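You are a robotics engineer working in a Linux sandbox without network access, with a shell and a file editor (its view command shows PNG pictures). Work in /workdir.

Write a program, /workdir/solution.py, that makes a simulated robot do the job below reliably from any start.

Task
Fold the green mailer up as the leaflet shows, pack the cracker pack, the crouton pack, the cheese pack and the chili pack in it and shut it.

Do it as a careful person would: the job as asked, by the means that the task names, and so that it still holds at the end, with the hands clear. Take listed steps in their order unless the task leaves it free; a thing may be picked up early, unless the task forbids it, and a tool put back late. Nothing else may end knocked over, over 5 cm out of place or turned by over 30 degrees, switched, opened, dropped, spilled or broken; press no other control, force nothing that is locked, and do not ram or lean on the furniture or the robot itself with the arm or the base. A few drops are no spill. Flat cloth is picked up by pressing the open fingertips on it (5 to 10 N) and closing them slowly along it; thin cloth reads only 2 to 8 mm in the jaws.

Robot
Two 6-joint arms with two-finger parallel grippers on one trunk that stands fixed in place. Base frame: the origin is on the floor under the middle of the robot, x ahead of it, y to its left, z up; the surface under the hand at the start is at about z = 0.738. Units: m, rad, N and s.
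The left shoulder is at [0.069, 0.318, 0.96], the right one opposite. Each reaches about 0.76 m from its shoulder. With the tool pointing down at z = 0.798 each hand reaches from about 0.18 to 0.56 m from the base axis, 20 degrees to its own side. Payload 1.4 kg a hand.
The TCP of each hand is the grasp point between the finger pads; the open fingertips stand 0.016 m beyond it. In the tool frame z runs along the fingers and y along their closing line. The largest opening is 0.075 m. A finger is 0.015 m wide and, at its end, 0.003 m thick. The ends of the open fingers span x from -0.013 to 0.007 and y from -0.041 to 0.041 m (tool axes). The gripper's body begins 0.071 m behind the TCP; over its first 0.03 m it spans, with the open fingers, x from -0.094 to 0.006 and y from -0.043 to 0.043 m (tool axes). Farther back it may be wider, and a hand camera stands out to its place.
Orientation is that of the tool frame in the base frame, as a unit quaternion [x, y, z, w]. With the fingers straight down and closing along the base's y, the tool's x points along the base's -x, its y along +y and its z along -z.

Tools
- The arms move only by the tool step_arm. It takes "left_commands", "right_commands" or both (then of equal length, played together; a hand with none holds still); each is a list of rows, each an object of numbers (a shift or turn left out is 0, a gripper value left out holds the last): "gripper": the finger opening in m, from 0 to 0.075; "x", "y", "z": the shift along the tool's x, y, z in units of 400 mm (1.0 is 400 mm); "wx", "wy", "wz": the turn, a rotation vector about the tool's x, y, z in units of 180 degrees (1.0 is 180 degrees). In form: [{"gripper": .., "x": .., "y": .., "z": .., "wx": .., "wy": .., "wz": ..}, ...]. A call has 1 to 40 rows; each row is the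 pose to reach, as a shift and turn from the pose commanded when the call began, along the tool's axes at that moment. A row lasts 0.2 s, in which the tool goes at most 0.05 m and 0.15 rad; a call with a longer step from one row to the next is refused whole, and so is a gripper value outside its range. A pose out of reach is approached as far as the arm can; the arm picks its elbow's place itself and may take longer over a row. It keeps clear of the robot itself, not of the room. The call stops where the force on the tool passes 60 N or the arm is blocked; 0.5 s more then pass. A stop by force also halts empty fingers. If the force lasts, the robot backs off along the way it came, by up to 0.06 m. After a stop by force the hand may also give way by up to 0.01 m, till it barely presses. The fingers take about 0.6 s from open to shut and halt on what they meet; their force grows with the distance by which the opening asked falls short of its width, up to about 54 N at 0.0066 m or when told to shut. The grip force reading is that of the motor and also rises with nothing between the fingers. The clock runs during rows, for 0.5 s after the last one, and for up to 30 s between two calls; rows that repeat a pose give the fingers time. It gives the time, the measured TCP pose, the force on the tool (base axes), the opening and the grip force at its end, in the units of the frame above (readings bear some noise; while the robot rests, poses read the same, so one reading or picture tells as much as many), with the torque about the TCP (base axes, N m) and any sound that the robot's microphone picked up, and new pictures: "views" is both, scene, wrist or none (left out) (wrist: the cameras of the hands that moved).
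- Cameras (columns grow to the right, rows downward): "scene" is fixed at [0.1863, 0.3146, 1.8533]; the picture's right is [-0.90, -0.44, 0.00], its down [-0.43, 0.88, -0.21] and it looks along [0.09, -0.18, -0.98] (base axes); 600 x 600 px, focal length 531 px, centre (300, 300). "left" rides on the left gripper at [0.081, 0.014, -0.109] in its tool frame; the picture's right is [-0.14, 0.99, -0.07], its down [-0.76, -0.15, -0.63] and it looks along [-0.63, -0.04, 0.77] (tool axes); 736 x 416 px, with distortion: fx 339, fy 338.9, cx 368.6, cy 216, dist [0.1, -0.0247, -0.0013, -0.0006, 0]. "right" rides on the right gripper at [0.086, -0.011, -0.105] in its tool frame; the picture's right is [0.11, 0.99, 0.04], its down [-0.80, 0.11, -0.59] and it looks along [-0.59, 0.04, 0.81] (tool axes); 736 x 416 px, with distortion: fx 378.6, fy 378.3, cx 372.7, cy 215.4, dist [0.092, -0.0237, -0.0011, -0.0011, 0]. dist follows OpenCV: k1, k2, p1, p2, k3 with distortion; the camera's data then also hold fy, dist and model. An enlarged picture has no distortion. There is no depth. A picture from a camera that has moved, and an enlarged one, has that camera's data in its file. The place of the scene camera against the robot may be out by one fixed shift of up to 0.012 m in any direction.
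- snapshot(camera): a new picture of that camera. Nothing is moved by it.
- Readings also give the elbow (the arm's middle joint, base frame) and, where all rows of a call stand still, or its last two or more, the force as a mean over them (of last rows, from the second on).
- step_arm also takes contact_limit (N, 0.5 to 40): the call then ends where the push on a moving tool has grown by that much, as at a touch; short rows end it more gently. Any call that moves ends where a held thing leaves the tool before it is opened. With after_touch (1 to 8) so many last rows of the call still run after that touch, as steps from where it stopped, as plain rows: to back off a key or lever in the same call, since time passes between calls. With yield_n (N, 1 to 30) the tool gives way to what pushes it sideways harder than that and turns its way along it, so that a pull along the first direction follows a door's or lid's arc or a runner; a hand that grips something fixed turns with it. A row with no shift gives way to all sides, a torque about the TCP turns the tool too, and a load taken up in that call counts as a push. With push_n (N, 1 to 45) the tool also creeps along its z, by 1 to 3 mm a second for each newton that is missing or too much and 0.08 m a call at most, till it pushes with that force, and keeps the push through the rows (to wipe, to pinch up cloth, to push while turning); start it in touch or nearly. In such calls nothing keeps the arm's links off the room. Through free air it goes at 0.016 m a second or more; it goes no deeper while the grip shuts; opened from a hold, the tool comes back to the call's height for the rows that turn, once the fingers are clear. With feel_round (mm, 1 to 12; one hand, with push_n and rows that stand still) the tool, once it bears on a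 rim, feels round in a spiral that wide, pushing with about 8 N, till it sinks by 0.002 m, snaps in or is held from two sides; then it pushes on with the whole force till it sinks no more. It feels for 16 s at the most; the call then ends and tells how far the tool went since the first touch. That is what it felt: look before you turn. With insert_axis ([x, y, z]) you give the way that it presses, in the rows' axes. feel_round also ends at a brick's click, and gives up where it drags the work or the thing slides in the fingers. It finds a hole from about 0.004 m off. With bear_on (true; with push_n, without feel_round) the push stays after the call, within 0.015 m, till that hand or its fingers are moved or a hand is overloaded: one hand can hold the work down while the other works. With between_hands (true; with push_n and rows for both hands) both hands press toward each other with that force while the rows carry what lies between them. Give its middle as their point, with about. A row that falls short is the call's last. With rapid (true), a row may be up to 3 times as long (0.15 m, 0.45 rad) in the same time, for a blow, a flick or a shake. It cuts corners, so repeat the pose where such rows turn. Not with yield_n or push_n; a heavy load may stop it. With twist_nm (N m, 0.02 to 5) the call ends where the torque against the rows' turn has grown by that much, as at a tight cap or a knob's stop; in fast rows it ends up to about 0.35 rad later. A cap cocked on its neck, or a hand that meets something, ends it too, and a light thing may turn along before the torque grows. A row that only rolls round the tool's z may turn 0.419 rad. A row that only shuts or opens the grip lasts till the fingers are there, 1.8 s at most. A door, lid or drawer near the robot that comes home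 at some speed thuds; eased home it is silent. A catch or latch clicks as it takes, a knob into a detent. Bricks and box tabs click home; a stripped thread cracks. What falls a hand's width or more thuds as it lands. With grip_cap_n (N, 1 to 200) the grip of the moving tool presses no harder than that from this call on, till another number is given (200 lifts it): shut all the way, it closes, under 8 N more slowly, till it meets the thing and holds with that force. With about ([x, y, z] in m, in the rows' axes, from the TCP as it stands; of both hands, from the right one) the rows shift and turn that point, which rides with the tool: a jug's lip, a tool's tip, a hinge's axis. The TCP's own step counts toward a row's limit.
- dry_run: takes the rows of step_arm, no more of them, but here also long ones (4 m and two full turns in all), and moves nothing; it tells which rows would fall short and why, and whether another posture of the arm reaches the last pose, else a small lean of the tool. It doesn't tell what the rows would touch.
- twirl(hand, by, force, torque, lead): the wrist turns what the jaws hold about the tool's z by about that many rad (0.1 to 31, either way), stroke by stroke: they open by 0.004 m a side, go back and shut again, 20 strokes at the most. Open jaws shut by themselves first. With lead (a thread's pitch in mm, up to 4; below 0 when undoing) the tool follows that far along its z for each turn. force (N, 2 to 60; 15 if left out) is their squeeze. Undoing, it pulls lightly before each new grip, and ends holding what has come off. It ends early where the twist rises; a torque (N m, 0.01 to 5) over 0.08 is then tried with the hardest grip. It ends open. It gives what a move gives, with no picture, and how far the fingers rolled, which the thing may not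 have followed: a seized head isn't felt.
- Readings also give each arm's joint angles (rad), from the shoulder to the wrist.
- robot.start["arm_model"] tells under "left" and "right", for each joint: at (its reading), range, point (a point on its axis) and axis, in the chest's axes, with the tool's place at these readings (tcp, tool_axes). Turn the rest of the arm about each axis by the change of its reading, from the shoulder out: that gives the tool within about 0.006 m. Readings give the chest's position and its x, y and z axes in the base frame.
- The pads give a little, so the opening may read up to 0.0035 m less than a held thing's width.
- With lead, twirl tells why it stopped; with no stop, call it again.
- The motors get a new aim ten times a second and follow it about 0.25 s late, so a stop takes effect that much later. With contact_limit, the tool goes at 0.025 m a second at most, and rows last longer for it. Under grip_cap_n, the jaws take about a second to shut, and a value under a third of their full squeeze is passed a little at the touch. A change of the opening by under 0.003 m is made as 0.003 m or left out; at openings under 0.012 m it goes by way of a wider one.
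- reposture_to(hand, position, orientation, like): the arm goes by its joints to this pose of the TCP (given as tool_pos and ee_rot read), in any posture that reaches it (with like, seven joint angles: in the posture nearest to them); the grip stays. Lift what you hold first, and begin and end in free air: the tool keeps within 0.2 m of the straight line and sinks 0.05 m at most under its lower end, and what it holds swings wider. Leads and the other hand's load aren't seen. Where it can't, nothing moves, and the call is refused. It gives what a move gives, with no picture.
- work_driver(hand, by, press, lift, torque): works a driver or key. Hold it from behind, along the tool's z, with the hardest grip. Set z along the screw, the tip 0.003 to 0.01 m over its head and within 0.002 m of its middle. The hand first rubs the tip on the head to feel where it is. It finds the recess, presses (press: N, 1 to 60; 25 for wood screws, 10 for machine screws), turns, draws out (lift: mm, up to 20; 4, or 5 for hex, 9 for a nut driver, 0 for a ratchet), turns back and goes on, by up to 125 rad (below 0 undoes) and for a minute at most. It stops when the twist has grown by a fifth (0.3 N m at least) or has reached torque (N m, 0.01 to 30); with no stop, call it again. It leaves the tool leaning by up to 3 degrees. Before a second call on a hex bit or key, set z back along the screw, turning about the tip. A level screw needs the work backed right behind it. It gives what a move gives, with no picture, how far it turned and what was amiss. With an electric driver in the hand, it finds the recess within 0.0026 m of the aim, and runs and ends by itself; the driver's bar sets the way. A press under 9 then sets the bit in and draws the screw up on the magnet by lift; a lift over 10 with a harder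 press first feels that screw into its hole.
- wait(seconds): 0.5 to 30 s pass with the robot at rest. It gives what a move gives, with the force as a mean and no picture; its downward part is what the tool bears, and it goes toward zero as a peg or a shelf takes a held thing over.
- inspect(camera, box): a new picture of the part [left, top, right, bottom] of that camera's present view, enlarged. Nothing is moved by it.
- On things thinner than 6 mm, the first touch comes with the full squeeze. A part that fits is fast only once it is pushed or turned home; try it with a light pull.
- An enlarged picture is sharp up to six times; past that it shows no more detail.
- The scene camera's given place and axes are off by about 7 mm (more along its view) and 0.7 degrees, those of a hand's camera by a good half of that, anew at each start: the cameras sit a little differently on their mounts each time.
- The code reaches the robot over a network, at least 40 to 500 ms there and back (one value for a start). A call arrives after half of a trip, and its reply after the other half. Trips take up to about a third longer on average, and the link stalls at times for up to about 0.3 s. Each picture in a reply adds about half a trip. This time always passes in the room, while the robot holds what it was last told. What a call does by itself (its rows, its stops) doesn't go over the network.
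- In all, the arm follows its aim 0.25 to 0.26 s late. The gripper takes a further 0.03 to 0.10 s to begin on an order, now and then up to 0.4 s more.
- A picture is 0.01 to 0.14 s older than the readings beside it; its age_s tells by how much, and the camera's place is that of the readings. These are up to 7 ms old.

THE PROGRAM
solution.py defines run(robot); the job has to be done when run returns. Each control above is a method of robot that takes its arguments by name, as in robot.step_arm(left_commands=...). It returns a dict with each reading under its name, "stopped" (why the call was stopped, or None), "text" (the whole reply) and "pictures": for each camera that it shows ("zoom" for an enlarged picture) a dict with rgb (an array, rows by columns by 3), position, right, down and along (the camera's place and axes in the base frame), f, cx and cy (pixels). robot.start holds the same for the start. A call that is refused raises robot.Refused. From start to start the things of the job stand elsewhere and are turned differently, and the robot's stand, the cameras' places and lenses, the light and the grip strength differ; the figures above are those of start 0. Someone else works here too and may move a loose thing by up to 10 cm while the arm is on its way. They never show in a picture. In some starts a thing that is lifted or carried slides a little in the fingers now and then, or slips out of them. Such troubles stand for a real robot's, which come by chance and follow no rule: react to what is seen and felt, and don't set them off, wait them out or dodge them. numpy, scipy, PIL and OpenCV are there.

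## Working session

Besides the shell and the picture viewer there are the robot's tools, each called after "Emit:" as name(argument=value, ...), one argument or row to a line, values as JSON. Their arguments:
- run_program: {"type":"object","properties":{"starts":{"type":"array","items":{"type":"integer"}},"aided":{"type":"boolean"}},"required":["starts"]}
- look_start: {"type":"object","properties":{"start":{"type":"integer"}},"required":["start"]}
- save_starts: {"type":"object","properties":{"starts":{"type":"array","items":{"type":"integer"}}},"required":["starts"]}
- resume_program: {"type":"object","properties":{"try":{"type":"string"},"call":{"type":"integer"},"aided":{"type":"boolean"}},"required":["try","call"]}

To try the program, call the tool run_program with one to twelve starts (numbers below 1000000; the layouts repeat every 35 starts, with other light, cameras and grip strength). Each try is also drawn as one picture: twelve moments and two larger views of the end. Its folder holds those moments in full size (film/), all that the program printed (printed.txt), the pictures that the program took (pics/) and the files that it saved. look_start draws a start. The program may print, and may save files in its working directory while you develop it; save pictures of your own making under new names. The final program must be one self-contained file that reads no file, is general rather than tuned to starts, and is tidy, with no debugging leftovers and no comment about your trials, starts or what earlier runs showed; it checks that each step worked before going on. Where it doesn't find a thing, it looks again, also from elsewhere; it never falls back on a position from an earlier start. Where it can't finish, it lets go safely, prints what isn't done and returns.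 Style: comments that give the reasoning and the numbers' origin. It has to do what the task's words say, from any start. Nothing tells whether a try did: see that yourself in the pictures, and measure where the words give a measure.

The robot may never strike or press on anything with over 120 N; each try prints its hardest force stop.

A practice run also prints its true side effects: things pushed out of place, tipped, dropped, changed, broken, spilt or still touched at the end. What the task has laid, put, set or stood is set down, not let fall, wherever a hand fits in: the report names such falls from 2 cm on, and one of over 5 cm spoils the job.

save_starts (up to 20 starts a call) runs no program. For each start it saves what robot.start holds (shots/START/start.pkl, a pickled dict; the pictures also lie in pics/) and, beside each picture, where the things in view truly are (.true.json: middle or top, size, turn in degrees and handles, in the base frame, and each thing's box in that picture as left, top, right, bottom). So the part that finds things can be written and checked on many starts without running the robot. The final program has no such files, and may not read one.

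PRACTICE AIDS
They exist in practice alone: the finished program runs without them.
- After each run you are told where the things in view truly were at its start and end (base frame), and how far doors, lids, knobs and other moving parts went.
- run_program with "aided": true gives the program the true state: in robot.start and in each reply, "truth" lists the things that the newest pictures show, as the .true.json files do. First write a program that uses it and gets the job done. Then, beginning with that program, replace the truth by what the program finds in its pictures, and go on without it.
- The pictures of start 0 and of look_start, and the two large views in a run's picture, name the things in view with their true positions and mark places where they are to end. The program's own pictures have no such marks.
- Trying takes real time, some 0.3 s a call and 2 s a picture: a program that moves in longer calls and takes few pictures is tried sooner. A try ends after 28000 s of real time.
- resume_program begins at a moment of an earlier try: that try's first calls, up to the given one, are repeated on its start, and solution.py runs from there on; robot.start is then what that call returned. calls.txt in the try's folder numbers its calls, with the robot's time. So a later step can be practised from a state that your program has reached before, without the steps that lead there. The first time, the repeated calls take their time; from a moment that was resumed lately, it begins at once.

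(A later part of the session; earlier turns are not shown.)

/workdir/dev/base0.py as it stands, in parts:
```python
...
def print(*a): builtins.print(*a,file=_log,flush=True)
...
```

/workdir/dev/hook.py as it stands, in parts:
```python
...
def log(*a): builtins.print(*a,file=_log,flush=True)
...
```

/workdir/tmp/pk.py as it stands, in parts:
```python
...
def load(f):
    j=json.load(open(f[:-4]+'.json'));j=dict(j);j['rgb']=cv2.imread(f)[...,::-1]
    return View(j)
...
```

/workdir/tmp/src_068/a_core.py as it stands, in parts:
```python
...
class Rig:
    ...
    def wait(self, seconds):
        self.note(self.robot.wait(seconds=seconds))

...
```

```bash
cd /workdir && cat > tmp/grips.py <<'E'
import re,glob,sys
for d in sorted(glob.glob('runs/0[4-7]*_start*')):
    try: L=open(d+'/log.txt').read(); C={int(l.split()[0]):float(l.split()[1]) for l in open(d+'/calls.txt') if l[0].isdigit()}
    except Exception as e: continue
    M=re.findall(r'#(\d+) pick:\d+ (.) tip.* w(\d+) .*\n(?:   >.*\n)* #(\d+) pick:\d+ . tip.* w(\d+) .*\n(?:   >.*\n)* #\d+ carry',L)
    o=[]
    for a,s,w,b,w2 in M:
        a,b=int(a),int(b)
        if a-1 in C and b in C: o.append('%s%s/%.1f>%s/%.1f'%(s,w,C[a]-C[a-1],w2,C[b]-C[a]))
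    if o: print(d[5:].replace('_start','_'),*o)
E
python3 tmp/grips.py | tail -42
```

```text
061_0 r34/4.0>34/1.4 r45/3.2>45/1.2 l46/3.0>46/1.1 r46/3.1>46/1.1 r45/3.2>45/1.2 l58/2.4>58/1.2 r49/2.6>49/1.1
061_3 r42/3.8>42/0.9 r35/4.0>35/0.9
061_8 r47/2.8>47/0.9 r34/3.4>34/1.3
062_1 l49/2.3>49/0.9 r45/2.9>45/0.9
062_10 r51/2.5>51/0.9
062_12 r37/3.4>37/0.9 r43/3.8>43/0.8
062_19 r40/3.3>40/1.1 r43/3.8>43/1.4
062_2 r37/3.5>38/1.3 l47/2.8>47/1.3 r42/3.9>42/1.2
062_3 r42/3.8>42/1.1 r35/4.2>35/0.9
062_5 r44/3.5>44/0.8 r49/2.6>49/0.7 l48/2.5>48/0.8
062_8 r47/2.6>47/0.8 r34/3.5>34/1.3 l46/2.9>46/1.0 r46/2.7>46/0.8 l41/3.7>41/0.8 l60/1.8>60/1.0 r50/2.4>50/0.8
066_1 r45/2.9>45/0.9 l34/3.5>34/1.1
066_10 r51/2.5>51/1.1 l43/3.1>43/1.1 r41/2.9>41/0.9
066_12 r37/3.5>37/0.8 r43/3.8>43/0.8 l49/2.5>49/0.8
066_17 l37/3.4>37/1.1 r50/2.5>50/1.2 r43/2.9>43/0.9
066_3 r42/3.8>42/1.0 r35/4.3>35/1.0
066_5 r44/3.5>44/0.8 r49/2.5>49/0.8 l49/2.4>49/0.7 l55/2.0>55/0.8
067_1 l46/2.7>46/0.9 r45/2.9>45/0.9 l64/2.2>64/1.1 l50/2.7>50/0.9
068_3 l47/3.3>47/0.9 l47/3.2>47/1.1 l47/3.4>47/1.1 r60/2.4>60/1.2 r51/2.5>51/0.8
070_11 r44/3.5>44/0.9 l46/2.5>46/0.8 l46/2.6>46/0.7 l46/2.6>46/0.7 r45/2.5>45/0.8 l55/1.8>51/1.4 r63/2.1>63/0.8
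070_13 r44/3.5>44/1.1
070_14 r41/3.7>41/0.9 r44/2.8>44/0.9 l43/3.1>43/0.8
070_15 r45/3.4>45/1.3 r46/3.0>46/1.0 l45/3.0>45/1.2 r46/2.8>46/1.3 l34/3.9>34/1.0 l51/2.6>51/1.1 r63/1.8>63/1.3
070_16 r43/3.0>43/1.1 r43/3.3>43/1.1 l43/1.3>43/5.3 r43/1.1>43/4.3 l52/1.3>52/3.9 r61/1.0>61/4.9
070_18 r56/2.6>56/1.0 r38/3.3>38/1.0
070_4 l47/3.1>47/1.3 r44/4.0>44/1.2 r36/3.8>36/1.2
070_6 r37/3.3>37/0.8 r49/3.1>49/0.8 l49/2.4>49/1.0 r49/2.4>49/0.8 l61/1.8>61/1.0 r53/2.7>53/0.8
070_7 r37/3.3>37/1.0 r44/2.9>44/1.0 l44/2.7>40/1.5 l40/3.3>40/0.9 r44/3.3>44/0.9 l62/1.8>62/0.9 r54/2.2>54/0.9
070_9 l46/2.8>40/1.5 r40/3.2>40/0.8 r44/2.6>44/0.8
```

```bash
cd /workdir && cp solution.py tmp/solution_070.py && mkdir -p tmp/src_070 && cp src/* tmp/src_070/ 2>/dev/null; cat > solution.py <<'E'
import numpy as np
from scipy.spatial.transform import Rotation
def run(robot):
    f=open('log.txt','w')
    def L(tag,r):
        print(tag,r['t'],r['left_width'],r['left_grasp_force'],r['left_tool_pos'],r.get('heard'),r['stopped'],[l for l in r['text'].split('\n') if l.strip() and not l.startswith(('t:','left_','right_','chest','left joints','right joints'))],file=f,flush=True);return r
    r=L('start',robot.start)
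    R=Rotation.from_quat(r['left_ee_rot']).as_matrix();d=np.array([0,0,15.])@R/400
    up=dict(zip('xyz',map(float,d)),gripper=0)
    if r['left_width']>0.07:
        L('grip',robot.step_arm(left_commands=[dict(gripper=0)],grip_cap_n=4))
        for _ in range(4): L('wait',robot.wait(seconds=0.5))
    L('lift',robot.step_arm(left_commands=[up]))
    for _ in range(2): L('wait',robot.wait(seconds=0.5))
E
```

```text
(no output)
```

Emit:
resume_program(
  try="070_start9",
  call=69,
)

```text
start 9: the program ran to its end; ended at 132 s after 8 calls; force stops 0; side effects: tb crackers broken; tb crackers is still touched; picture: runs/071_start9/film.png
truly, at the start (base frame, m): green mailer middle [0.392, 0.146, 0.733], turned -101.0 degrees; cracker pack middle [0.268, 0.344, 0.741], turned 18.0 degrees; green mailer inside top [0.396, 0.145, 0.735], turned -101.0 degrees; crouton pack middle [0.406, -0.169, 0.741], turned 173.0 degrees; cheese pack middle [0.579, 0.403, 0.74], turned -174.0 degrees; chili pack middle [0.298, -0.19, 0.74], turned 80.0 degrees; green mailer right front ear middle [0.275, 0.037, 0.733], turned to -0.0 degrees (shut 90.0, open 0.0); green mailer right inner wall middle [0.354, -0.055, 0.733], turned to 0.0 degrees (shut 90.0, open 0.0); green mailer right wall top middle [0.36, -0.021, 0.733], turned to 0.0 degrees (shut 90.0, open 0.0); green mailer right outer wall middle [0.367, 0.013, 0.733], turned to 0.0 degrees (shut 90.0, open 0.0); green mailer left front ear middle [0.324, 0.29, 0.733], turned to -0.0 degrees (shut 90.0, open 0.0); green mailer front wall middle [0.299, 0.164, 0.733], turned to 0.0 degrees (shut 90.0, open 0.0); green mailer left outer wall middle [0.418, 0.278, 0.733], turned to 0.0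 degrees (shut 90.0, open 0.0); green mailer left wall top middle [0.425, 0.312, 0.733], turned to 0.0 degrees (shut 90.0, open 0.0); green mailer right back ear middle [0.46, 0.001, 0.733], turned to 0.0 degrees (shut 90.0, open 0.0); green mailer left inner wall middle [0.431, 0.346, 0.733], turned to 0.0 degrees (shut 90.0, open 0.0)
truly, at the end (base frame, m): green mailer middle [0.392, 0.146, 0.733], turned -101.0 degrees; cracker pack middle [0.269, 0.337, 0.749], turned 17.0 degrees; green mailer inside top [0.396, 0.145, 0.735], turned -101.0 degrees; crouton pack middle [0.406, -0.169, 0.741], turned 173.0 degrees; cheese pack middle [0.579, 0.403, 0.74], turned -174.0 degrees; chili pack middle [0.298, -0.19, 0.74], turned 80.0 degrees; green mailer left front ear middle [0.324, 0.29, 0.733], turned to -0.0 degrees (shut 90.0, open 0.0); green mailer left wall top middle [0.425, 0.312, 0.733], turned to 0.0 degrees (shut 90.0, open 0.0); green mailer left outer wall middle [0.418, 0.278, 0.733], turned to 0.0 degrees (shut 90.0, open 0.0); green mailer left inner wall middle [0.431, 0.346, 0.733], turned to 0.0 degrees (shut 90.0, open 0.0); green mailer front wall middle [0.299, 0.164, 0.733], turned to 0.0 degrees (shut 90.0, open 0.0); green mailer left back ear middle [0.509, 0.254, 0.733], turned to 0.0 degrees (shut 90.0, open 0.0); green mailer right inner wall middle [0.354, -0.055, 0.733], turned to 0.0 degrees (shut 90.0, open 0.0); green mailer back wall middle [0.486, 0.127, 0.733], turned to -0.0 degrees (shut 90.0, open 0.0); green mailer right front ear middle [0.275, 0.037, 0.733], turned to -0.0 degrees (shut 90.0, open 0.0); green mailer right wall top middle [0.36, -0.021, 0.733], turned to 0.0 degrees (shut 90.0, open 0.0)
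truly, parts that move: green mailer right front ear turns from 90 (shut) to 0 (open) degrees: -0 at the start, -0 to -0 on the way, -0 at the end; green mailer right inner wall turns from 90 (shut) to 0 (open) degrees: 0 at the start, 0 to 0 on the way, 0 at the end; green mailer right wall top turns from 90 (shut) to 0 (open) degrees: 0 at the start, 0 to 0 on the way, 0 at the end; green mailer right outer wall turns from 90 (shut) to 0 (open) degrees: 0 at the start, 0 to 0 on the way, 0 at the end; green mailer left front ear turns from 90 (shut) to 0 (open) degrees: -0 at the start, -0 to -0 on the way, -0 at the end; green mailer front wall turns from 90 (shut) to 0 (open) degrees: 0 at the start, 0 to 0 on the way, 0 at the end; green mailer left outer wall turns from 90 (shut) to 0 (open) degrees: 0 at the start, 0 to 0 on the way, 0 at the end; green mailer left wall top turns from 90 (shut) to 0 (open) degrees: 0 at the start, 0 to 0 on the way, 0 at the end
```

Emit:
resume_program(
  try="070_start9",
  call=70,
)

```text
start 9: the program ran to its end; ended at 128 s after 3 calls; force stops 0; side effects: tb crackers broken; tb crackers is still touched; picture: runs/072_start9/film.png
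truly, at the start (base frame, m): green mailer middle [0.392, 0.146, 0.733], turned -101.0 degrees; cracker pack middle [0.268, 0.344, 0.741], turned 18.0 degrees; green mailer inside top [0.396, 0.145, 0.735], turned -101.0 degrees; crouton pack middle [0.406, -0.169, 0.741], turned 173.0 degrees; cheese pack middle [0.579, 0.403, 0.74], turned -174.0 degrees; chili pack middle [0.298, -0.19, 0.74], turned 80.0 degrees; green mailer right front ear middle [0.275, 0.037, 0.733], turned to -0.0 degrees (shut 90.0, open 0.0); green mailer right inner wall middle [0.354, -0.055, 0.733], turned to 0.0 degrees (shut 90.0, open 0.0); green mailer right wall top middle [0.36, -0.021, 0.733], turned to 0.0 degrees (shut 90.0, open 0.0); green mailer right outer wall middle [0.367, 0.013, 0.733], turned to 0.0 degrees (shut 90.0, open 0.0); green mailer left front ear middle [0.324, 0.29, 0.733], turned to -0.0 degrees (shut 90.0, open 0.0); green mailer front wall middle [0.299, 0.164, 0.733], turned to 0.0 degrees (shut 90.0, open 0.0); green mailer left outer wall middle [0.418, 0.278, 0.733], turned to 0.0 degrees (shut 90.0, open 0.0); green mailer left wall top middle [0.425, 0.312, 0.733], turned to 0.0 degrees (shut 90.0, open 0.0); green mailer right back ear middle [0.46, 0.001, 0.733], turned to 0.0 degrees (shut 90.0, open 0.0); green mailer left inner wall middle [0.431, 0.346, 0.733], turned to 0.0 degrees (shut 90.0, open 0.0)
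truly, at the end (base frame, m): green mailer middle [0.392, 0.146, 0.733], turned -101.0 degrees; cracker pack middle [0.27, 0.337, 0.741], turned 17.0 degrees; green mailer inside top [0.396, 0.145, 0.735], turned -101.0 degrees; crouton pack middle [0.406, -0.169, 0.741], turned 173.0 degrees; cheese pack middle [0.579, 0.403, 0.74], turned -174.0 degrees; chili pack middle [0.298, -0.19, 0.74], turned 80.0 degrees; green mailer left front ear middle [0.324, 0.29, 0.733], turned to -0.0 degrees (shut 90.0, open 0.0); green mailer left wall top middle [0.425, 0.312, 0.733], turned to 0.0 degrees (shut 90.0, open 0.0); green mailer left outer wall middle [0.418, 0.278, 0.733], turned to 0.0 degrees (shut 90.0, open 0.0); green mailer left inner wall middle [0.431, 0.346, 0.733], turned to 0.0 degrees (shut 90.0, open 0.0); green mailer front wall middle [0.299, 0.164, 0.733], turned to 0.0 degrees (shut 90.0, open 0.0); green mailer left back ear middle [0.509, 0.254, 0.733], turned to 0.0 degrees (shut 90.0, open 0.0); green mailer right inner wall middle [0.354, -0.055, 0.733], turned to 0.0 degrees (shut 90.0, open 0.0); green mailer back wall middle [0.486, 0.127, 0.733], turned to -0.0 degrees (shut 90.0, open 0.0); green mailer right front ear middle [0.275, 0.037, 0.733], turned to -0.0 degrees (shut 90.0, open 0.0); green mailer right wall top middle [0.36, -0.021, 0.733], turned to 0.0 degrees (shut 90.0, open 0.0)
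truly, parts that move: green mailer right front ear turns from 90 (shut) to 0 (open) degrees: -0 at the start, -0 to -0 on the way, -0 at the end; green mailer right inner wall turns from 90 (shut) to 0 (open) degrees: 0 at the start, 0 to 0 on the way, 0 at the end; green mailer right wall top turns from 90 (shut) to 0 (open) degrees: 0 at the start, 0 to 0 on the way, 0 at the end; green mailer right outer wall turns from 90 (shut) to 0 (open) degrees: 0 at the start, 0 to 0 on the way, 0 at the end; green mailer left front ear turns from 90 (shut) to 0 (open) degrees: -0 at the start, -0 to -0 on the way, -0 at the end; green mailer front wall turns from 90 (shut) to 0 (open) degrees: 0 at the start, 0 to 0 on the way, 0 at the end; green mailer left outer wall turns from 90 (shut) to 0 (open) degrees: 0 at the start, 0 to 0 on the way, 0 at the end; green mailer left wall top turns from 90 (shut) to 0 (open) degrees: 0 at the start, 0 to 0 on the way, 0 at the end
```

```bash
cd /workdir && cat runs/071_start9/log.txt runs/072_start9/log.txt | cut -c1-200; python3 - <<'E'
import json,glob
for s in (9,7,11):
  for f in sorted(glob.glob(f'shots/{s}/pics/*scene.true.json')+glob.glob(f'shots/{s}/*scene.true.json'))[:1]:
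    t=json.load(open(f)); t=t.get('things',t) if isinstance(t,dict) else t
    print(s,[(x['name'],x.get('size')) for x in t if x['name'].endswith('pack')])
E
```

```text
start 121.9 0.075 0.0 [0.2754, 0.349, 0.7359] None None []
grip 124.7 0.046 2.8 [0.2752, 0.3499, 0.7361] None None []
wait 125.7 0.0416 13.3 [0.2754, 0.3497, 0.7363] None None []
wait 126.8 0.0376 0.7 [0.2747, 0.3492, 0.736] crack None ['heard: crack']
wait 127.9 0.0359 4.8 [0.2747, 0.3493, 0.7359] None None []
wait 129.0 0.0363 6.3 [0.2746, 0.3494, 0.7359] None None []
lift 129.8 0.0363 6.9 [0.2753, 0.3489, 0.745] None None []
wait 130.8 0.0363 6.2 [0.2751, 0.3492, 0.7449] None None []
wait 131.9 0.0363 6.7 [0.2751, 0.3492, 0.7449] None None []
start 124.7 0.046 2.4 [0.2753, 0.3496, 0.7359] None None []
lift 126.0 0.0405 0.4 [0.2747, 0.3491, 0.7454] crack None ['heard: crack']
wait 127.1 0.0367 0.7 [0.2749, 0.349, 0.7459] None None []
wait 128.2 0.0363 6.3 [0.2748, 0.3493, 0.7459] None None []
9 [('cracker pack', [0.072, 0.046, 0.018]), ('crouton pack', [0.072, 0.046, 0.018]), ('cheese pack', [0.056, 0.039, 0.016]), ('chili pack', [0.059, 0.041, 0.017])]
7 [('cracker pack', [0.072, 0.046, 0.018]), ('crouton pack', [0.072, 0.046, 0.018]), ('cheese pack', [0.063, 0.044, 0.018]), ('chili pack', [0.056, 0.039, 0.015])]
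11 [('cracker pack', [0.076, 0.048, 0.017]), ('crouton pack', [0.076, 0.048, 0.017]), ('cheese pack', [0.064, 0.045, 0.018]), ('chili pack', [0.059, 0.041, 0.017])]
```

```bash
cd /workdir && cat > solution.py <<'E'
import numpy as np
def run(robot):
    f=open('log.txt','w')
    s='left' if robot.start['left_tool_pos'][2]<robot.start['right_tool_pos'][2] else 'right'
    def G(*w,**k):
        r=robot.step_arm(**{s+'_commands':[dict(gripper=x/1000) for x in w]},**k)
        r2=robot.wait(seconds=.5)
        print('%.1f t%.1f w%.1f F%.1f | w%.1f F%.1f'%(w[-1],r['t'],1000*r[s+'_width'],r[s+'_grasp_force'],1000*r2[s+'_width'],r2[s+'_grasp_force']),r.get('heard') or '',r2.get('heard') or '',file=f,flush=True);return r2
    G(54,grip_cap_n=4)
    for w in (49,47,46,45,44,43,42): G(w+4,w,w,grip_cap_n=4)
    G(54,grip_cap_n=200)
    for w in np.arange(48,37,-1): G(51,w,w)
E
```

```text
(no output)
```

Emit:
resume_program(
  try="070_start9",
  call=69,
)

```text
start 9: the program ran to its end; ended at 172 s after 40 calls; force stops 0; side effects: tb crackers broken; the hand isn't clear of tb crackers; picture: runs/073_start9/film.png
truly, at the start (base frame, m): green mailer middle [0.392, 0.146, 0.733], turned -101.0 degrees; cracker pack middle [0.268, 0.344, 0.741], turned 18.0 degrees; green mailer inside top [0.396, 0.145, 0.735], turned -101.0 degrees; crouton pack middle [0.406, -0.169, 0.741], turned 173.0 degrees; cheese pack middle [0.579, 0.403, 0.74], turned -174.0 degrees; chili pack middle [0.298, -0.19, 0.74], turned 80.0 degrees; green mailer right front ear middle [0.275, 0.037, 0.733], turned to -0.0 degrees (shut 90.0, open 0.0); green mailer right inner wall middle [0.354, -0.055, 0.733], turned to 0.0 degrees (shut 90.0, open 0.0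); green mailer right wall top middle [0.36, -0.021, 0.733], turned to 0.0 degrees (shut 90.0, open 0.0); green mailer right outer wall middle [0.367, 0.013, 0.733], turned to 0.0 degrees (shut 90.0, open 0.0); green mailer left front ear middle [0.324, 0.29, 0.733], turned to -0.0 degrees (shut 90.0, open 0.0); green mailer front wall middle [0.299, 0.164, 0.733], turned to 0.0 degrees (shut 90.0, open 0.0); green mailer left outer wall middle [0.418, 0.278, 0.733], turned to 0.0 degrees (shut 90.0, open 0.0); green mailer left wall top middle [0.425, 0.312, 0.733], turned to 0.0 degrees (shut 90.0, open 0.0); green mailer right back ear middle [0.46, 0.001, 0.733], turned to 0.0 degrees (shut 90.0, open 0.0); green mailer left inner wall middle [0.431, 0.346, 0.733], turned to 0.0 degrees (shut 90.0, open 0.0)
truly, at the end (base frame, m): green mailer middle [0.392, 0.146, 0.733], turned -101.0 degrees; cracker pack middle [0.268, 0.339, 0.741], turned 17.0 degrees; green mailer inside top [0.396, 0.145, 0.735], turned -101.0 degrees; crouton pack middle [0.406, -0.169, 0.741], turned 173.0 degrees; cheese pack middle [0.579, 0.403, 0.74], turned -174.0 degrees; chili pack middle [0.298, -0.19, 0.74], turned 80.0 degrees; green mailer left front ear middle [0.324, 0.29, 0.733], turned to -0.0 degrees (shut 90.0, open 0.0); green mailer left wall top middle [0.425, 0.312, 0.733], turned to 0.0 degrees (shut 90.0, open 0.0); green mailer left inner wall middle [0.431, 0.346, 0.733], turned to 0.0 degrees (shut 90.0, open 0.0); green mailer left outer wall middle [0.418, 0.278, 0.733], turned to 0.0 degrees (shut 90.0, open 0.0); green mailer front wall middle [0.299, 0.164, 0.733], turned to 0.0 degrees (shut 90.0, open 0.0); green mailer left back ear middle [0.509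, 0.254, 0.733], turned to 0.0 degrees (shut 90.0, open 0.0); green mailer right inner wall middle [0.354, -0.055, 0.733], turned to 0.0 degrees (shut 90.0, open 0.0); green mailer back wall middle [0.486, 0.127, 0.733], turned to -0.0 degrees (shut 90.0, open 0.0); green mailer right front ear middle [0.275, 0.037, 0.733], turned to -0.0 degrees (shut 90.0, open 0.0); green mailer right wall top middle [0.36, -0.021, 0.733], turned to 0.0 degrees (shut 90.0, open 0.0)
truly, parts that move: green mailer right front ear turns from 90 (shut) to 0 (open) degrees: -0 at the start, -0 to -0 on the way, -0 at the end; green mailer right inner wall turns from 90 (shut) to 0 (open) degrees: 0 at the start, 0 to 0 on the way, 0 at the end; green mailer right wall top turns from 90 (shut) to 0 (open) degrees: 0 at the start, 0 to 0 on the way, 0 at the end; green mailer right outer wall turns from 90 (shut) to 0 (open) degrees: 0 at the start, 0 to 0 on the way, 0 at the end; green mailer left front ear turns from 90 (shut) to 0 (open) degrees: -0 at the start, -0 to -0 on the way, -0 at the end; green mailer front wall turns from 90 (shut) to 0 (open) degrees: 0 at the start, 0 to 0 on the way, 0 at the end; green mailer left outer wall turns from 90 (shut) to 0 (open) degrees: 0 at the start, 0 to 0 on the way, 0 at the end; green mailer left wall top turns from 90 (shut) to 0 (open) degrees: 0 at the start, 0 to 0 on the way, 0 at the end
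```

```bash
cd /workdir && cat runs/073_start9/log.txt
```

```text
54.0 t123.7 w54.3 F0.0 | w54.3 F0.1  
49.0 t125.9 w47.3 F0.1 | w47.3 F0.1  
47.0 t128.2 w48.1 F0.0 | w48.1 F0.2  
46.0 t130.4 w45.4 F2.3 | w45.4 F2.3  
45.0 t132.9 w45.4 F0.1 | w45.4 F0.1 crack 
44.0 t135.4 w42.4 F0.0 | w42.4 F0.0  
43.0 t138.0 w41.4 F0.1 | w41.4 F0.0  
42.0 t140.3 w40.7 F0.6 | w40.7 F1.1  
54.0 t142.4 w53.6 F0.0 | w53.6 F0.1  
48.0 t144.6 w47.9 F0.0 | w47.9 F0.0  
47.0 t147.0 w46.7 F0.1 | w46.7 F0.0  
46.0 t149.5 w46.0 F0.1 | w46.0 F0.1  
45.0 t152.4 w45.0 F0.1 | w45.0 F0.1  
44.0 t154.6 w44.3 F0.0 | w44.3 F0.1  
43.0 t157.3 w43.1 F0.1 | w43.1 F0.0  
42.0 t159.9 w42.2 F0.2 | w42.2 F0.1  
41.0 t162.6 w41.0 F0.1 | w41.0 F0.1  
40.0 t166.0 w39.7 F0.2 | w39.7 F0.1  
39.0 t168.6 w38.8 F0.1 | w38.8 F0.1  
38.0 t171.3 w37.6 F0.0 | w37.6 F0.1  
```

```bash
cd /workdir && cat > solution.py <<'E'
import numpy as np
from scipy.spatial.transform import Rotation
def run(robot):
    f=open('log.txt','w')
    s='left' if robot.start['left_tool_pos'][2]<robot.start['right_tool_pos'][2] else 'right'
    def P(r): return 'w%.1f F%.1f%s'%(1000*r[s+'_width'],r[s+'_grasp_force'],' '+r['heard'] if r.get('heard') else '')
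    t=robot.start['t'];k=1
    for cap in [1]*5+[2]*10+[3]*10+[4]*10+[6]*6+[7.5]*6:
        r=robot.step_arm(**{s+'_commands':[dict(gripper=0)]},grip_cap_n=cap)
        r2=robot.wait(seconds=.5);r3=robot.wait(seconds=.5)
        o='%g dt%.1f '%(cap,r['t']-t)+' | '.join(map(P,(r,r2,r3)))
        k=-k
        r=robot.step_arm(**{s+'_commands':[dict(gripper=.075)]*2+[dict(gripper=.075,y=k*6/400)]*2});t=r['t']
        print(o,'| open',P(r),file=f,flush=True)
        if 'crack' in o: break
E
```

```text
(no output)
```

Emit:
resume_program(
  try="070_start9",
  call=69,
)

```text
start 9: the program ran to its end; ended at 173 s after 24 calls; force stops 0; side effects: tb crackers broken; tb box left front ear is still touched; picture: runs/074_start9/film.png
truly, at the start (base frame, m): green mailer middle [0.392, 0.146, 0.733], turned -101.0 degrees; cracker pack middle [0.268, 0.344, 0.741], turned 18.0 degrees; green mailer inside top [0.396, 0.145, 0.735], turned -101.0 degrees; crouton pack middle [0.406, -0.169, 0.741], turned 173.0 degrees; cheese pack middle [0.579, 0.403, 0.74], turned -174.0 degrees; chili pack middle [0.298, -0.19, 0.74], turned 80.0 degrees; green mailer right front ear middle [0.275, 0.037, 0.733], turned to -0.0 degrees (shut 90.0, open 0.0); green mailer right inner wall middle [0.354, -0.055, 0.733], turned to 0.0 degrees (shut 90.0, open 0.0); green mailer right wall top middle [0.36, -0.021, 0.733], turned to 0.0 degrees (shut 90.0, open 0.0); green mailer right outer wall middle [0.367, 0.013, 0.733], turned to 0.0 degrees (shut 90.0, open 0.0); green mailer left front ear middle [0.324, 0.29, 0.733], turned to -0.0 degrees (shut 90.0, open 0.0); green mailer front wall middle [0.299, 0.164, 0.733], turned to 0.0 degrees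 (shut 90.0, open 0.0); green mailer left outer wall middle [0.418, 0.278, 0.733], turned to 0.0 degrees (shut 90.0, open 0.0); green mailer left wall top middle [0.425, 0.312, 0.733], turned to 0.0 degrees (shut 90.0, open 0.0); green mailer right back ear middle [0.46, 0.001, 0.733], turned to 0.0 degrees (shut 90.0, open 0.0); green mailer left inner wall middle [0.431, 0.346, 0.733], turned to 0.0 degrees (shut 90.0, open 0.0)
truly, at the end (base frame, m): green mailer middle [0.388, 0.15, 0.733], turned -101.0 degrees; cracker pack middle [0.269, 0.332, 0.741], turned 18.0 degrees; green mailer inside top [0.392, 0.149, 0.735], turned -101.0 degrees; crouton pack middle [0.406, -0.169, 0.741], turned 173.0 degrees; cheese pack middle [0.579, 0.403, 0.74], turned -174.0 degrees; chili pack middle [0.298, -0.19, 0.74], turned 80.0 degrees; green mailer left front ear middle [0.321, 0.294, 0.733], turned to -0.0 degrees (shut 90.0, open 0.0); green mailer left wall top middle [0.421, 0.317, 0.733], turned to 0.0 degrees (shut 90.0, open 0.0); green mailer left outer wall middle [0.414, 0.282, 0.733], turned to 0.0 degrees (shut 90.0, open 0.0); green mailer left inner wall middle [0.428, 0.35, 0.733], turned to 0.0 degrees (shut 90.0, open 0.0); green mailer front wall middle [0.295, 0.168, 0.733], turned to -0.0 degrees (shut 90.0, open 0.0); green mailer left back ear middle [0.505, 0.258, 0.733], turned to 0.0 degrees (shut 90.0, open 0.0); green mailer back wall middle [0.482, 0.131, 0.733], turned to 0.0 degrees (shut 90.0, open 0.0); green mailer right front ear middle [0.271, 0.042, 0.733], turned to 0.0 degrees (shut 90.0, open 0.0); green mailer right inner wall middle [0.349, -0.05, 0.733], turned to 0.0 degrees (shut 90.0, open 0.0); green mailer right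 wall top middle [0.355, -0.017, 0.733], turned to 0.0 degrees (shut 90.0, open 0.0)
truly, parts that move: green mailer right front ear turns from 90 (shut) to 0 (open) degrees: -0 at the start, -0 to -0 on the way, 0 at the end; green mailer right inner wall turns from 90 (shut) to 0 (open) degrees: 0 at the start, 0 to 0 on the way, 0 at the end; green mailer right wall top turns from 90 (shut) to 0 (open) degrees: 0 at the start, 0 to 0 on the way, 0 at the end; green mailer right outer wall turns from 90 (shut) to 0 (open) degrees: 0 at the start, 0 to 0 on the way, 0 at the end; green mailer left front ear turns from 90 (shut) to 0 (open) degrees: -0 at the start, -0 to -0 on the way, -0 at the end; green mailer front wall turns from 90 (shut) to 0 (open) degrees: 0 at the start, 0 to 0 on the way, -0 at the end; green mailer left outer wall turns from 90 (shut) to 0 (open) degrees: 0 at the start, 0 to 0 on the way, 0 at the end; green mailer left wall top turns from 90 (shut) to 0 (open) degrees: 0 at the start, 0 to 0 on the way, 0 at the end
```

```bash
cd /workdir && cat runs/074_start9/log.txt
```

```text
1 dt2.8 w45.6 F2.0 | w45.8 F2.2 | w45.6 F1.4 | open w74.7 F0.0
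1 dt5.6 w46.7 F1.2 | w46.7 F1.6 | w46.7 F1.1 | open w74.9 F0.6
1 dt5.6 w71.1 F0.6 | w71.1 F1.4 | w71.1 F1.7 | open w74.9 F0.0
1 dt5.6 w50.7 F0.7 | w50.7 F0.5 | w45.0 F6.0 | open w74.7 F0.1
1 dt5.6 w49.6 F0.7 | w49.6 F1.4 | w49.6 F1.3 | open w74.5 F0.1
2 dt4.1 w40.1 F0.0 crack | w39.0 F4.7 | w39.0 F4.3 | open w75.0 F0.4
```

```bash
cd /workdir && cat > solution.py <<'E'
import numpy as np
from scipy.spatial.transform import Rotation
def run(robot):
    f=open('log.txt','w')
    s='left' if robot.start['left_tool_pos'][2]<robot.start['right_tool_pos'][2] else 'right'
    def P(r): return 'w%.1f F%.1f%s'%(1000*r[s+'_width'],r[s+'_grasp_force'],' '+r['heard'] if r.get('heard') else '')
    def G(*w,**k): return robot.step_arm(**{s+'_commands':[dict(gripper=x/1000) for x in w]},**k)
    R=Rotation.from_quat(robot.start[s+'_ee_rot']).as_matrix();d=np.array([0,0,6.])@R/400
    robot.step_arm(**{s+'_commands':[dict(zip('xyz',map(float,d)))]})
    G(65,60,55,52,grip_cap_n=200)
    for w in np.arange(48,33,-.5):
        r=G(w+3.5,w+3.5,w,w);o=P(r)
        print(w,o,file=f,flush=True)
        if 'crack' in o: break
E
```

```text
(no output)
```

Emit:
resume_program(
  try="070_start9",
  call=69,
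)

```text
start 9: the program ran to its end; ended at 142 s after 14 calls; force stops 0; side effects: tb crackers broken; the hand isn't clear of tb crackers; picture: runs/075_start9/film.png
truly, at the start (base frame, m): green mailer middle [0.392, 0.146, 0.733], turned -101.0 degrees; cracker pack middle [0.268, 0.344, 0.741], turned 18.0 degrees; green mailer inside top [0.396, 0.145, 0.735], turned -101.0 degrees; crouton pack middle [0.406, -0.169, 0.741], turned 173.0 degrees; cheese pack middle [0.579, 0.403, 0.74], turned -174.0 degrees; chili pack middle [0.298, -0.19, 0.74], turned 80.0 degrees; green mailer right front ear middle [0.275, 0.037, 0.733], turned to -0.0 degrees (shut 90.0, open 0.0); green mailer right inner wall middle [0.354, -0.055, 0.733], turned to 0.0 degrees (shut 90.0, open 0.0); green mailer right wall top middle [0.36, -0.021, 0.733], turned to 0.0 degrees (shut 90.0, open 0.0); green mailer right outer wall middle [0.367, 0.013, 0.733], turned to 0.0 degrees (shut 90.0, open 0.0); green mailer left front ear middle [0.324, 0.29, 0.733], turned to -0.0 degrees (shut 90.0, open 0.0); green mailer front wall middle [0.299, 0.164, 0.733], turned to 0.0 degrees (shut 90.0, open 0.0); green mailer left outer wall middle [0.418, 0.278, 0.733], turned to 0.0 degrees (shut 90.0, open 0.0); green mailer left wall top middle [0.425, 0.312, 0.733], turned to 0.0 degrees (shut 90.0, open 0.0); green mailer right back ear middle [0.46, 0.001, 0.733], turned to 0.0 degrees (shut 90.0, open 0.0); green mailer left inner wall middle [0.431, 0.346, 0.733], turned to 0.0 degrees (shut 90.0, open 0.0)
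truly, at the end (base frame, m): green mailer middle [0.392, 0.146, 0.733], turned -101.0 degrees; cracker pack middle [0.269, 0.337, 0.741], turned 17.0 degrees; green mailer inside top [0.396, 0.145, 0.735], turned -101.0 degrees; crouton pack middle [0.406, -0.169, 0.741], turned 173.0 degrees; cheese pack middle [0.579, 0.403, 0.74], turned -174.0 degrees; chili pack middle [0.298, -0.19, 0.74], turned 80.0 degrees; green mailer left front ear middle [0.324, 0.29, 0.733], turned to -0.0 degrees (shut 90.0, open 0.0); green mailer left wall top middle [0.425, 0.312, 0.733], turned to 0.0 degrees (shut 90.0, open 0.0); green mailer left outer wall middle [0.418, 0.278, 0.733], turned to 0.0 degrees (shut 90.0, open 0.0); green mailer left inner wall middle [0.431, 0.346, 0.733], turned to 0.0 degrees (shut 90.0, open 0.0); green mailer front wall middle [0.299, 0.164, 0.733], turned to 0.0 degrees (shut 90.0, open 0.0); green mailer left back ear middle [0.509, 0.254, 0.733], turned to 0.0 degrees (shut 90.0, open 0.0); green mailer right inner wall middle [0.354, -0.055, 0.733], turned to 0.0 degrees (shut 90.0, open 0.0); green mailer back wall middle [0.486, 0.127, 0.733], turned to -0.0 degrees (shut 90.0, open 0.0); green mailer right front ear middle [0.275, 0.037, 0.733], turned to -0.0 degrees (shut 90.0, open 0.0); green mailer right wall top middle [0.36, -0.021, 0.733], turned to 0.0 degrees (shut 90.0, open 0.0)
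truly, parts that move: green mailer right front ear turns from 90 (shut) to 0 (open) degrees: -0 at the start, -0 to -0 on the way, -0 at the end; green mailer right inner wall turns from 90 (shut) to 0 (open) degrees: 0 at the start, 0 to 0 on the way, 0 at the end; green mailer right wall top turns from 90 (shut) to 0 (open) degrees: 0 at the start, 0 to 0 on the way, 0 at the end; green mailer right outer wall turns from 90 (shut) to 0 (open) degrees: 0 at the start, 0 to 0 on the way, 0 at the end; green mailer left front ear turns from 90 (shut) to 0 (open) degrees: -0 at the start, -0 to -0 on the way, -0 at the end; green mailer front wall turns from 90 (shut) to 0 (open) degrees: 0 at the start, 0 to 0 on the way, 0 at the end; green mailer left outer wall turns from 90 (shut) to 0 (open) degrees: 0 at the start, 0 to 0 on the way, 0 at the end; green mailer left wall top turns from 90 (shut) to 0 (open) degrees: 0 at the start, 0 to 0 on the way, 0 at the end
```

Emit:
resume_program(
  try="070_start9",
  call=85,
)

```text
start 9: the program ran to its end; ended at 194 s after 32 calls; force stops 1, the hardest at 70 N; side effects: tb crackers broken; tb chili broken; tb chili is still touched; picture: runs/076_start9/film.png
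truly, at the start (base frame, m): green mailer middle [0.392, 0.146, 0.733], turned -101.0 degrees; cracker pack middle [0.268, 0.344, 0.741], turned 18.0 degrees; green mailer inside top [0.396, 0.145, 0.735], turned -101.0 degrees; crouton pack middle [0.406, -0.169, 0.741], turned 173.0 degrees; cheese pack middle [0.579, 0.403, 0.74], turned -174.0 degrees; chili pack middle [0.298, -0.19, 0.74], turned 80.0 degrees; green mailer right front ear middle [0.275, 0.037, 0.733], turned to -0.0 degrees (shut 90.0, open 0.0); green mailer right inner wall middle [0.354, -0.055, 0.733], turned to 0.0 degrees (shut 90.0, open 0.0); green mailer right wall top middle [0.36, -0.021, 0.733], turned to 0.0 degrees (shut 90.0, open 0.0); green mailer right outer wall middle [0.367, 0.013, 0.733], turned to 0.0 degrees (shut 90.0, open 0.0); green mailer left front ear middle [0.324, 0.29, 0.733], turned to -0.0 degrees (shut 90.0, open 0.0); green mailer front wall middle [0.299, 0.164, 0.733], turned to 0.0 degrees (shut 90.0, open 0.0); green mailer left outer wall middle [0.418, 0.278, 0.733], turned to 0.0 degrees (shut 90.0, open 0.0); green mailer left wall top middle [0.425, 0.312, 0.733], turned to 0.0 degrees (shut 90.0, open 0.0); green mailer right back ear middle [0.46, 0.001, 0.733], turned to 0.0 degrees (shut 90.0, open 0.0); green mailer left inner wall middle [0.431, 0.346, 0.733], turned to 0.0 degrees (shut 90.0, open 0.0)
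truly, at the end (base frame, m): green mailer middle [0.392, 0.146, 0.733], turned -101.0 degrees; cracker pack middle [0.457, 0.482, 0.741], turned 29.0 degrees; green mailer inside top [0.396, 0.145, 0.735], turned -101.0 degrees; crouton pack middle [0.406, -0.169, 0.741], turned 173.0 degrees; cheese pack middle [0.579, 0.403, 0.74], turned -174.0 degrees; chili pack middle [0.297, -0.19, 0.74], turned 80.0 degrees; green mailer right inner wall middle [0.354, -0.055, 0.733], turned to 0.0 degrees (shut 90.0, open 0.0); green mailer right wall top middle [0.36, -0.021, 0.733], turned to 0.0 degrees (shut 90.0, open 0.0); green mailer front wall middle [0.299, 0.164, 0.733], turned to 0.0 degrees (shut 90.0, open 0.0); green mailer right outer wall middle [0.367, 0.013, 0.733], turned to 0.0 degrees (shut 90.0, open 0.0); green mailer left front ear middle [0.324, 0.29, 0.733], turned to -0.0 degrees (shut 90.0, open 0.0); green mailer right front ear middle [0.275, 0.037, 0.733], turned to -0.0 degrees (shut 90.0, open 0.0); green mailer left outer wall middle [0.418, 0.278, 0.733], turned to 0.0 degrees (shut 90.0, open 0.0); green mailer right back ear middle [0.46, 0.001, 0.733], turned to 0.0 degrees (shut 90.0, open 0.0); green mailer left wall top middle [0.425, 0.312, 0.733], turned to 0.0 degrees (shut 90.0, open 0.0); green mailer left inner wall middle [0.431, 0.346, 0.733], turned to 0.0 degrees (shut 90.0, open 0.0)
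truly, parts that move: green mailer right front ear turns from 90 (shut) to 0 (open) degrees: -0 at the start, -0 to -0 on the way, -0 at the end; green mailer right inner wall turns from 90 (shut) to 0 (open) degrees: 0 at the start, 0 to 0 on the way, 0 at the end; green mailer right wall top turns from 90 (shut) to 0 (open) degrees: 0 at the start, 0 to 0 on the way, 0 at the end; green mailer right outer wall turns from 90 (shut) to 0 (open) degrees: 0 at the start, 0 to 0 on the way, 0 at the end; green mailer left front ear turns from 90 (shut) to 0 (open) degrees: -0 at the start, -0 to -0 on the way, -0 at the end; green mailer front wall turns from 90 (shut) to 0 (open) degrees: 0 at the start, 0 to 0 on the way, 0 at the end; green mailer left outer wall turns from 90 (shut) to 0 (open) degrees: 0 at the start, 0 to 0 on the way, 0 at the end; green mailer left wall top turns from 90 (shut) to 0 (open) degrees: 0 at the start, 0 to 0 on the way, 0 at the end
```

```bash
cd /workdir && for r in 075 076; do cat runs/${r}_start9/log.txt | tr '\n' ';'; echo; done
```

```text
48.0 w48.1 F0.2;47.5 w46.9 F0.0;47.0 w46.9 F0.2;46.5 w46.2 F0.5;46.0 w46.2 F0.3;45.5 w45.6 F2.5;45.0 w45.2 F3.2;44.5 w45.0 F4.4;44.0 w44.3 F8.4;43.5 w44.5 F7.0;43.0 w42.9 F9.3;42.5 w42.4 F0.1 crack;
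48.0 w48.1 F0.1;47.5 w46.9 F0.0;47.0 w46.9 F0.1;46.5 w46.0 F0.0;46.0 w46.0 F0.0;45.5 w46.0 F0.0;45.0 w45.0 F0.0;44.5 w44.1 F0.1;44.0 w44.1 F0.1;43.5 w42.9 F0.0;43.0 w42.9 F0.0;42.5 w42.9 F0.1;42.0 w42.0 F0.0;41.5 w41.0 F0.1;41.0 w41.0 F0.0;40.5 w40.3 F1.0;40.0 w39.9 F0.1;39.5 w39.9 F0.0;39.0 w39.0 F0.0;38.5 w39.0 F0.2;38.0 w37.8 F0.1;37.5 w37.8 F0.1;37.0 w36.9 F0.2;36.5 w36.9 F0.2;36.0 w35.9 F0.1;35.5 w35.9 F0.1;35.0 w35.2 F1.2;34.5 w34.8 F3.5;34.0 w34.4 F4.4;33.5 w33.4 F8.8;
```

```bash
cd /workdir && cat > solution.py <<'E'
import numpy as np
def run(robot):
    f=open('log.txt','w')
    s='left' if robot.start['left_tool_pos'][2]<robot.start['right_tool_pos'][2] else 'right'
    def P(r): return '%.1f:%.1f/%.1f%s'%(r['t']-t0,1000*r[s+'_width'],r[s+'_grasp_force'],' '+r['heard'] if r.get('heard') else '')
    t0=0
    print(list(robot.dry_run(**{s+'_commands':[dict(x=0.001)]})),file=f)
    print(list(robot.snapshot(camera=s)),file=f,flush=True)
    for cap in (2,2,2,3,3,3,4,4,4):
        t0=robot.step_arm(**{s+'_commands':[dict(gripper=.075)]*2})['t']
        o=[P(robot.step_arm(**{s+'_commands':[dict(gripper=0,x=(1 if cap%2 else -1)*1/400)]},grip_cap_n=cap))]
        for _ in range(6): o.append(P(robot.step_arm(**{('left' if s=='right' else 'right')+'_commands':[dict(x=0)]})))
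        print(cap,*o,file=f,flush=True)
E
```

```text
(no output)
```

Emit:
resume_program(
  try="070_start9",
  call=85,
)

```text
start 9: the program ran to its end; ended at 214 s after 74 calls; force stops 0; side effects: tb crackers broken; tb chili broken; tb chili is still touched; picture: runs/077_start9/film.png
truly, at the start (base frame, m): green mailer middle [0.392, 0.146, 0.733], turned -101.0 degrees; cracker pack middle [0.268, 0.344, 0.741], turned 18.0 degrees; green mailer inside top [0.396, 0.145, 0.735], turned -101.0 degrees; crouton pack middle [0.406, -0.169, 0.741], turned 173.0 degrees; cheese pack middle [0.579, 0.403, 0.74], turned -174.0 degrees; chili pack middle [0.298, -0.19, 0.74], turned 80.0 degrees; green mailer right front ear middle [0.275, 0.037, 0.733], turned to -0.0 degrees (shut 90.0, open 0.0); green mailer right inner wall middle [0.354, -0.055, 0.733], turned to 0.0 degrees (shut 90.0, open 0.0); green mailer right wall top middle [0.36, -0.021, 0.733], turned to 0.0 degrees (shut 90.0, open 0.0); green mailer right outer wall middle [0.367, 0.013, 0.733], turned to 0.0 degrees (shut 90.0, open 0.0); green mailer left front ear middle [0.324, 0.29, 0.733], turned to -0.0 degrees (shut 90.0, open 0.0); green mailer front wall middle [0.299, 0.164, 0.733], turned to 0.0 degrees (shut 90.0, open 0.0); green mailer left outer wall middle [0.418, 0.278, 0.733], turned to 0.0 degrees (shut 90.0, open 0.0); green mailer left wall top middle [0.425, 0.312, 0.733], turned to 0.0 degrees (shut 90.0, open 0.0); green mailer right back ear middle [0.46, 0.001, 0.733], turned to 0.0 degrees (shut 90.0, open 0.0); green mailer left inner wall middle [0.431, 0.346, 0.733], turned to 0.0 degrees (shut 90.0, open 0.0)
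truly, at the end (base frame, m): green mailer middle [0.392, 0.146, 0.733], turned -101.0 degrees; cracker pack middle [0.457, 0.482, 0.741], turned 29.0 degrees; green mailer inside top [0.396, 0.145, 0.735], turned -101.0 degrees; crouton pack middle [0.406, -0.169, 0.741], turned 173.0 degrees; cheese pack middle [0.579, 0.403, 0.74], turned -174.0 degrees; chili pack middle [0.298, -0.19, 0.74], turned 80.0 degrees; green mailer right inner wall middle [0.354, -0.055, 0.733], turned to 0.0 degrees (shut 90.0, open 0.0); green mailer right wall top middle [0.36, -0.021, 0.733], turned to 0.0 degrees (shut 90.0, open 0.0); green mailer front wall middle [0.299, 0.164, 0.733], turned to 0.0 degrees (shut 90.0, open 0.0); green mailer right outer wall middle [0.367, 0.013, 0.733], turned to 0.0 degrees (shut 90.0, open 0.0); green mailer left front ear middle [0.324, 0.29, 0.733], turned to -0.0 degrees (shut 90.0, open 0.0); green mailer right front ear middle [0.275, 0.037, 0.733], turned to -0.0 degrees (shut 90.0, open 0.0); green mailer left outer wall middle [0.418, 0.278, 0.733], turned to 0.0 degrees (shut 90.0, open 0.0); green mailer right back ear middle [0.46, 0.001, 0.733], turned to 0.0 degrees (shut 90.0, open 0.0); green mailer left wall top middle [0.425, 0.312, 0.733], turned to 0.0 degrees (shut 90.0, open 0.0); green mailer left inner wall middle [0.431, 0.346, 0.733], turned to 0.0 degrees (shut 90.0, open 0.0)
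truly, parts that move: green mailer right front ear turns from 90 (shut) to 0 (open) degrees: -0 at the start, -0 to -0 on the way, -0 at the end; green mailer right inner wall turns from 90 (shut) to 0 (open) degrees: 0 at the start, 0 to 0 on the way, 0 at the end; green mailer right wall top turns from 90 (shut) to 0 (open) degrees: 0 at the start, 0 to 0 on the way, 0 at the end; green mailer right outer wall turns from 90 (shut) to 0 (open) degrees: 0 at the start, 0 to 0 on the way, 0 at the end; green mailer left front ear turns from 90 (shut) to 0 (open) degrees: -0 at the start, -0 to -0 on the way, -0 at the end; green mailer front wall turns from 90 (shut) to 0 (open) degrees: 0 at the start, 0 to 0 on the way, 0 at the end; green mailer left outer wall turns from 90 (shut) to 0 (open) degrees: 0 at the start, 0 to 0 on the way, 0 at the end; green mailer left wall top turns from 90 (shut) to 0 (open) degrees: 0 at the start, 0 to 0 on the way, 0 at the end
```

```bash
cd /workdir && cat runs/077_start9/log.txt
```

```text
['stopped', 'text', 'every row is in reach', 'pictures']
['stopped', 'text', 'taken', 'pictures']
2 1.5:57.0/0.2 2.2:45.0/0.1 3.0:39.3/2.5 3.8:39.3/2.7 4.6:39.3/2.5 5.4:39.3/2.7 6.2:39.3/2.7
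2 0.8:65.9/0.1 1.5:54.0/0.1 2.3:42.0/0.1 3.2:39.5/2.1 3.9:39.3/1.7 4.7:39.3/2.3 5.5:39.3/2.2
2 1.3:60.0/0.1 2.2:45.0/0.0 3.0:39.3/2.4 3.7:39.3/2.8 4.5:39.3/2.4 5.3:39.3/2.6 6.1:39.3/2.1
3 0.8:65.9/0.2 1.7:50.9/0.1 2.5:40.1/4.3 3.3:39.5/2.3 4.0:39.3/2.2 4.8:39.3/2.4 5.6:39.3/1.8
3 1.4:57.0/0.1 2.4:42.0/0.1 3.2:39.3/2.2 4.0:39.3/2.1 4.8:39.3/2.1 5.5:39.3/2.8 6.3:39.3/2.4
3 0.9:63.1/0.0 1.7:50.9/0.1 2.5:40.1/6.1 3.3:39.3/2.4 4.0:39.3/2.6 4.8:39.3/2.1 5.6:39.3/2.2
4 1.3:60.0/0.0 2.1:48.1/0.1 2.9:39.3/2.0 4.3:34.8/12.5 5.6:33.1/5.6 6.3:33.1/6.1 7.1:33.1/6.1
4 1.3:57.2/0.1 2.1:45.4/0.1 2.9:35.2/0.0 3.7:33.6/2.7 4.5:33.6/3.3 5.3:33.6/2.1 6.0:33.6/3.1
4 1.3:57.6/0.1 2.1:47.1/0.1 3.0:34.0/5.4 3.8:33.6/3.5 4.6:33.6/3.1 5.4:33.6/3.1 6.2:33.6/2.7
```

```bash
cd /workdir && cat > solution.py <<'E'
import numpy as np
def run(robot):
    f=open('log.txt','w')
    s='left' if robot.start['left_tool_pos'][2]<robot.start['right_tool_pos'][2] else 'right'
    def G(*w,**k): return robot.step_arm(**{s+'_commands':[dict(gripper=x/1000) for x in w]},**k)
    top=46 if s=='right' else 51
    for cap,mode in [(4,0)]*5+[(4,1)]*5+[(200,0)]*5:
        G(75,75,grip_cap_n=cap);o=[]
        for w in range(top,30,-1):
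            r=G(*([w+6,w+6,w+3,w] if mode==0 else [w+6,w+6,w]));o.append('%d:%.1f/%.1f%s'%(w,1000*r[s+'_width'],r[s+'_grasp_force'],r.get('heard') or ''))
            if r[s+'_grasp_force']>2:
                r=robot.wait(seconds=1);o.append('> %.1f/%.1f t%.0f'%(1000*r[s+'_width'],r[s+'_grasp_force'],r['t']))
                if r[s+'_grasp_force']>1.5: break
        print(cap,mode,*o,file=f,flush=True)
E
```

```text
(no output)
```

Emit:
resume_program(
  try="070_start9",
  call=85,
)

```text
start 9: the program ran to its end; ended at 513 s after 235 calls; force stops 0; side effects: tb crackers broken; tb chili broken; the hand isn't clear of tb chili; picture: runs/078_start9/film.png
truly, at the start (base frame, m): green mailer middle [0.392, 0.146, 0.733], turned -101.0 degrees; cracker pack middle [0.268, 0.344, 0.741], turned 18.0 degrees; green mailer inside top [0.396, 0.145, 0.735], turned -101.0 degrees; crouton pack middle [0.406, -0.169, 0.741], turned 173.0 degrees; cheese pack middle [0.579, 0.403, 0.74], turned -174.0 degrees; chili pack middle [0.298, -0.19, 0.74], turned 80.0 degrees; green mailer right front ear middle [0.275, 0.037, 0.733], turned to -0.0 degrees (shut 90.0, open 0.0); green mailer right inner wall middle [0.354, -0.055, 0.733], turned to 0.0 degrees (shut 90.0, open 0.0); green mailer right wall top middle [0.36, -0.021, 0.733], turned to 0.0 degrees (shut 90.0, open 0.0); green mailer right outer wall middle [0.367, 0.013, 0.733], turned to 0.0 degrees (shut 90.0, open 0.0); green mailer left front ear middle [0.324, 0.29, 0.733], turned to -0.0 degrees (shut 90.0, open 0.0); green mailer front wall middle [0.299, 0.164, 0.733], turned to 0.0 degrees (shut 90.0, open 0.0); green mailer left outer wall middle [0.418, 0.278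, 0.733], turned to 0.0 degrees (shut 90.0, open 0.0); green mailer left wall top middle [0.425, 0.312, 0.733], turned to 0.0 degrees (shut 90.0, open 0.0); green mailer right back ear middle [0.46, 0.001, 0.733], turned to 0.0 degrees (shut 90.0, open 0.0); green mailer left inner wall middle [0.431, 0.346, 0.733], turned to 0.0 degrees (shut 90.0, open 0.0)
truly, at the end (base frame, m): green mailer middle [0.392, 0.146, 0.733], turned -101.0 degrees; cracker pack middle [0.457, 0.482, 0.741], turned 29.0 degrees; green mailer inside top [0.396, 0.145, 0.735], turned -101.0 degrees; crouton pack middle [0.406, -0.169, 0.741], turned 173.0 degrees; cheese pack middle [0.579, 0.403, 0.74], turned -174.0 degrees; chili pack middle [0.297, -0.189, 0.74], turned 80.0 degrees; green mailer right inner wall middle [0.354, -0.055, 0.733], turned to 0.0 degrees (shut 90.0, open 0.0); green mailer right wall top middle [0.36, -0.021, 0.733], turned to 0.0 degrees (shut 90.0, open 0.0); green mailer front wall middle [0.299, 0.164, 0.733], turned to 0.0 degrees (shut 90.0, open 0.0); green mailer right outer wall middle [0.367, 0.013, 0.733], turned to 0.0 degrees (shut 90.0, open 0.0); green mailer left front ear middle [0.324, 0.29, 0.733], turned to -0.0 degrees (shut 90.0, open 0.0); green mailer right front ear middle [0.275, 0.037, 0.733], turned to -0.0 degrees (shut 90.0, open 0.0); green mailer left outer wall middle [0.418, 0.278, 0.733], turned to 0.0 degrees (shut 90.0, open 0.0); green mailer right back ear middle [0.46, 0.001, 0.733], turned to 0.0 degrees (shut 90.0, open 0.0); green mailer left wall top middle [0.425, 0.312, 0.733], turned to 0.0 degrees (shut 90.0, open 0.0); green mailer left inner wall middle [0.431, 0.346, 0.733], turned to 0.0 degrees (shut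 90.0, open 0.0)
truly, parts that move: green mailer right front ear turns from 90 (shut) to 0 (open) degrees: -0 at the start, -0 to -0 on the way, -0 at the end; green mailer right inner wall turns from 90 (shut) to 0 (open) degrees: 0 at the start, 0 to 0 on the way, 0 at the end; green mailer right wall top turns from 90 (shut) to 0 (open) degrees: 0 at the start, 0 to 0 on the way, 0 at the end; green mailer right outer wall turns from 90 (shut) to 0 (open) degrees: 0 at the start, 0 to 0 on the way, 0 at the end; green mailer left front ear turns from 90 (shut) to 0 (open) degrees: -0 at the start, -0 to -0 on the way, -0 at the end; green mailer front wall turns from 90 (shut) to 0 (open) degrees: 0 at the start, 0 to 0 on the way, 0 at the end; green mailer left outer wall turns from 90 (shut) to 0 (open) degrees: 0 at the start, 0 to 0 on the way, 0 at the end; green mailer left wall top turns from 90 (shut) to 0 (open) degrees: 0 at the start, 0 to 0 on the way, 0 at the end
```

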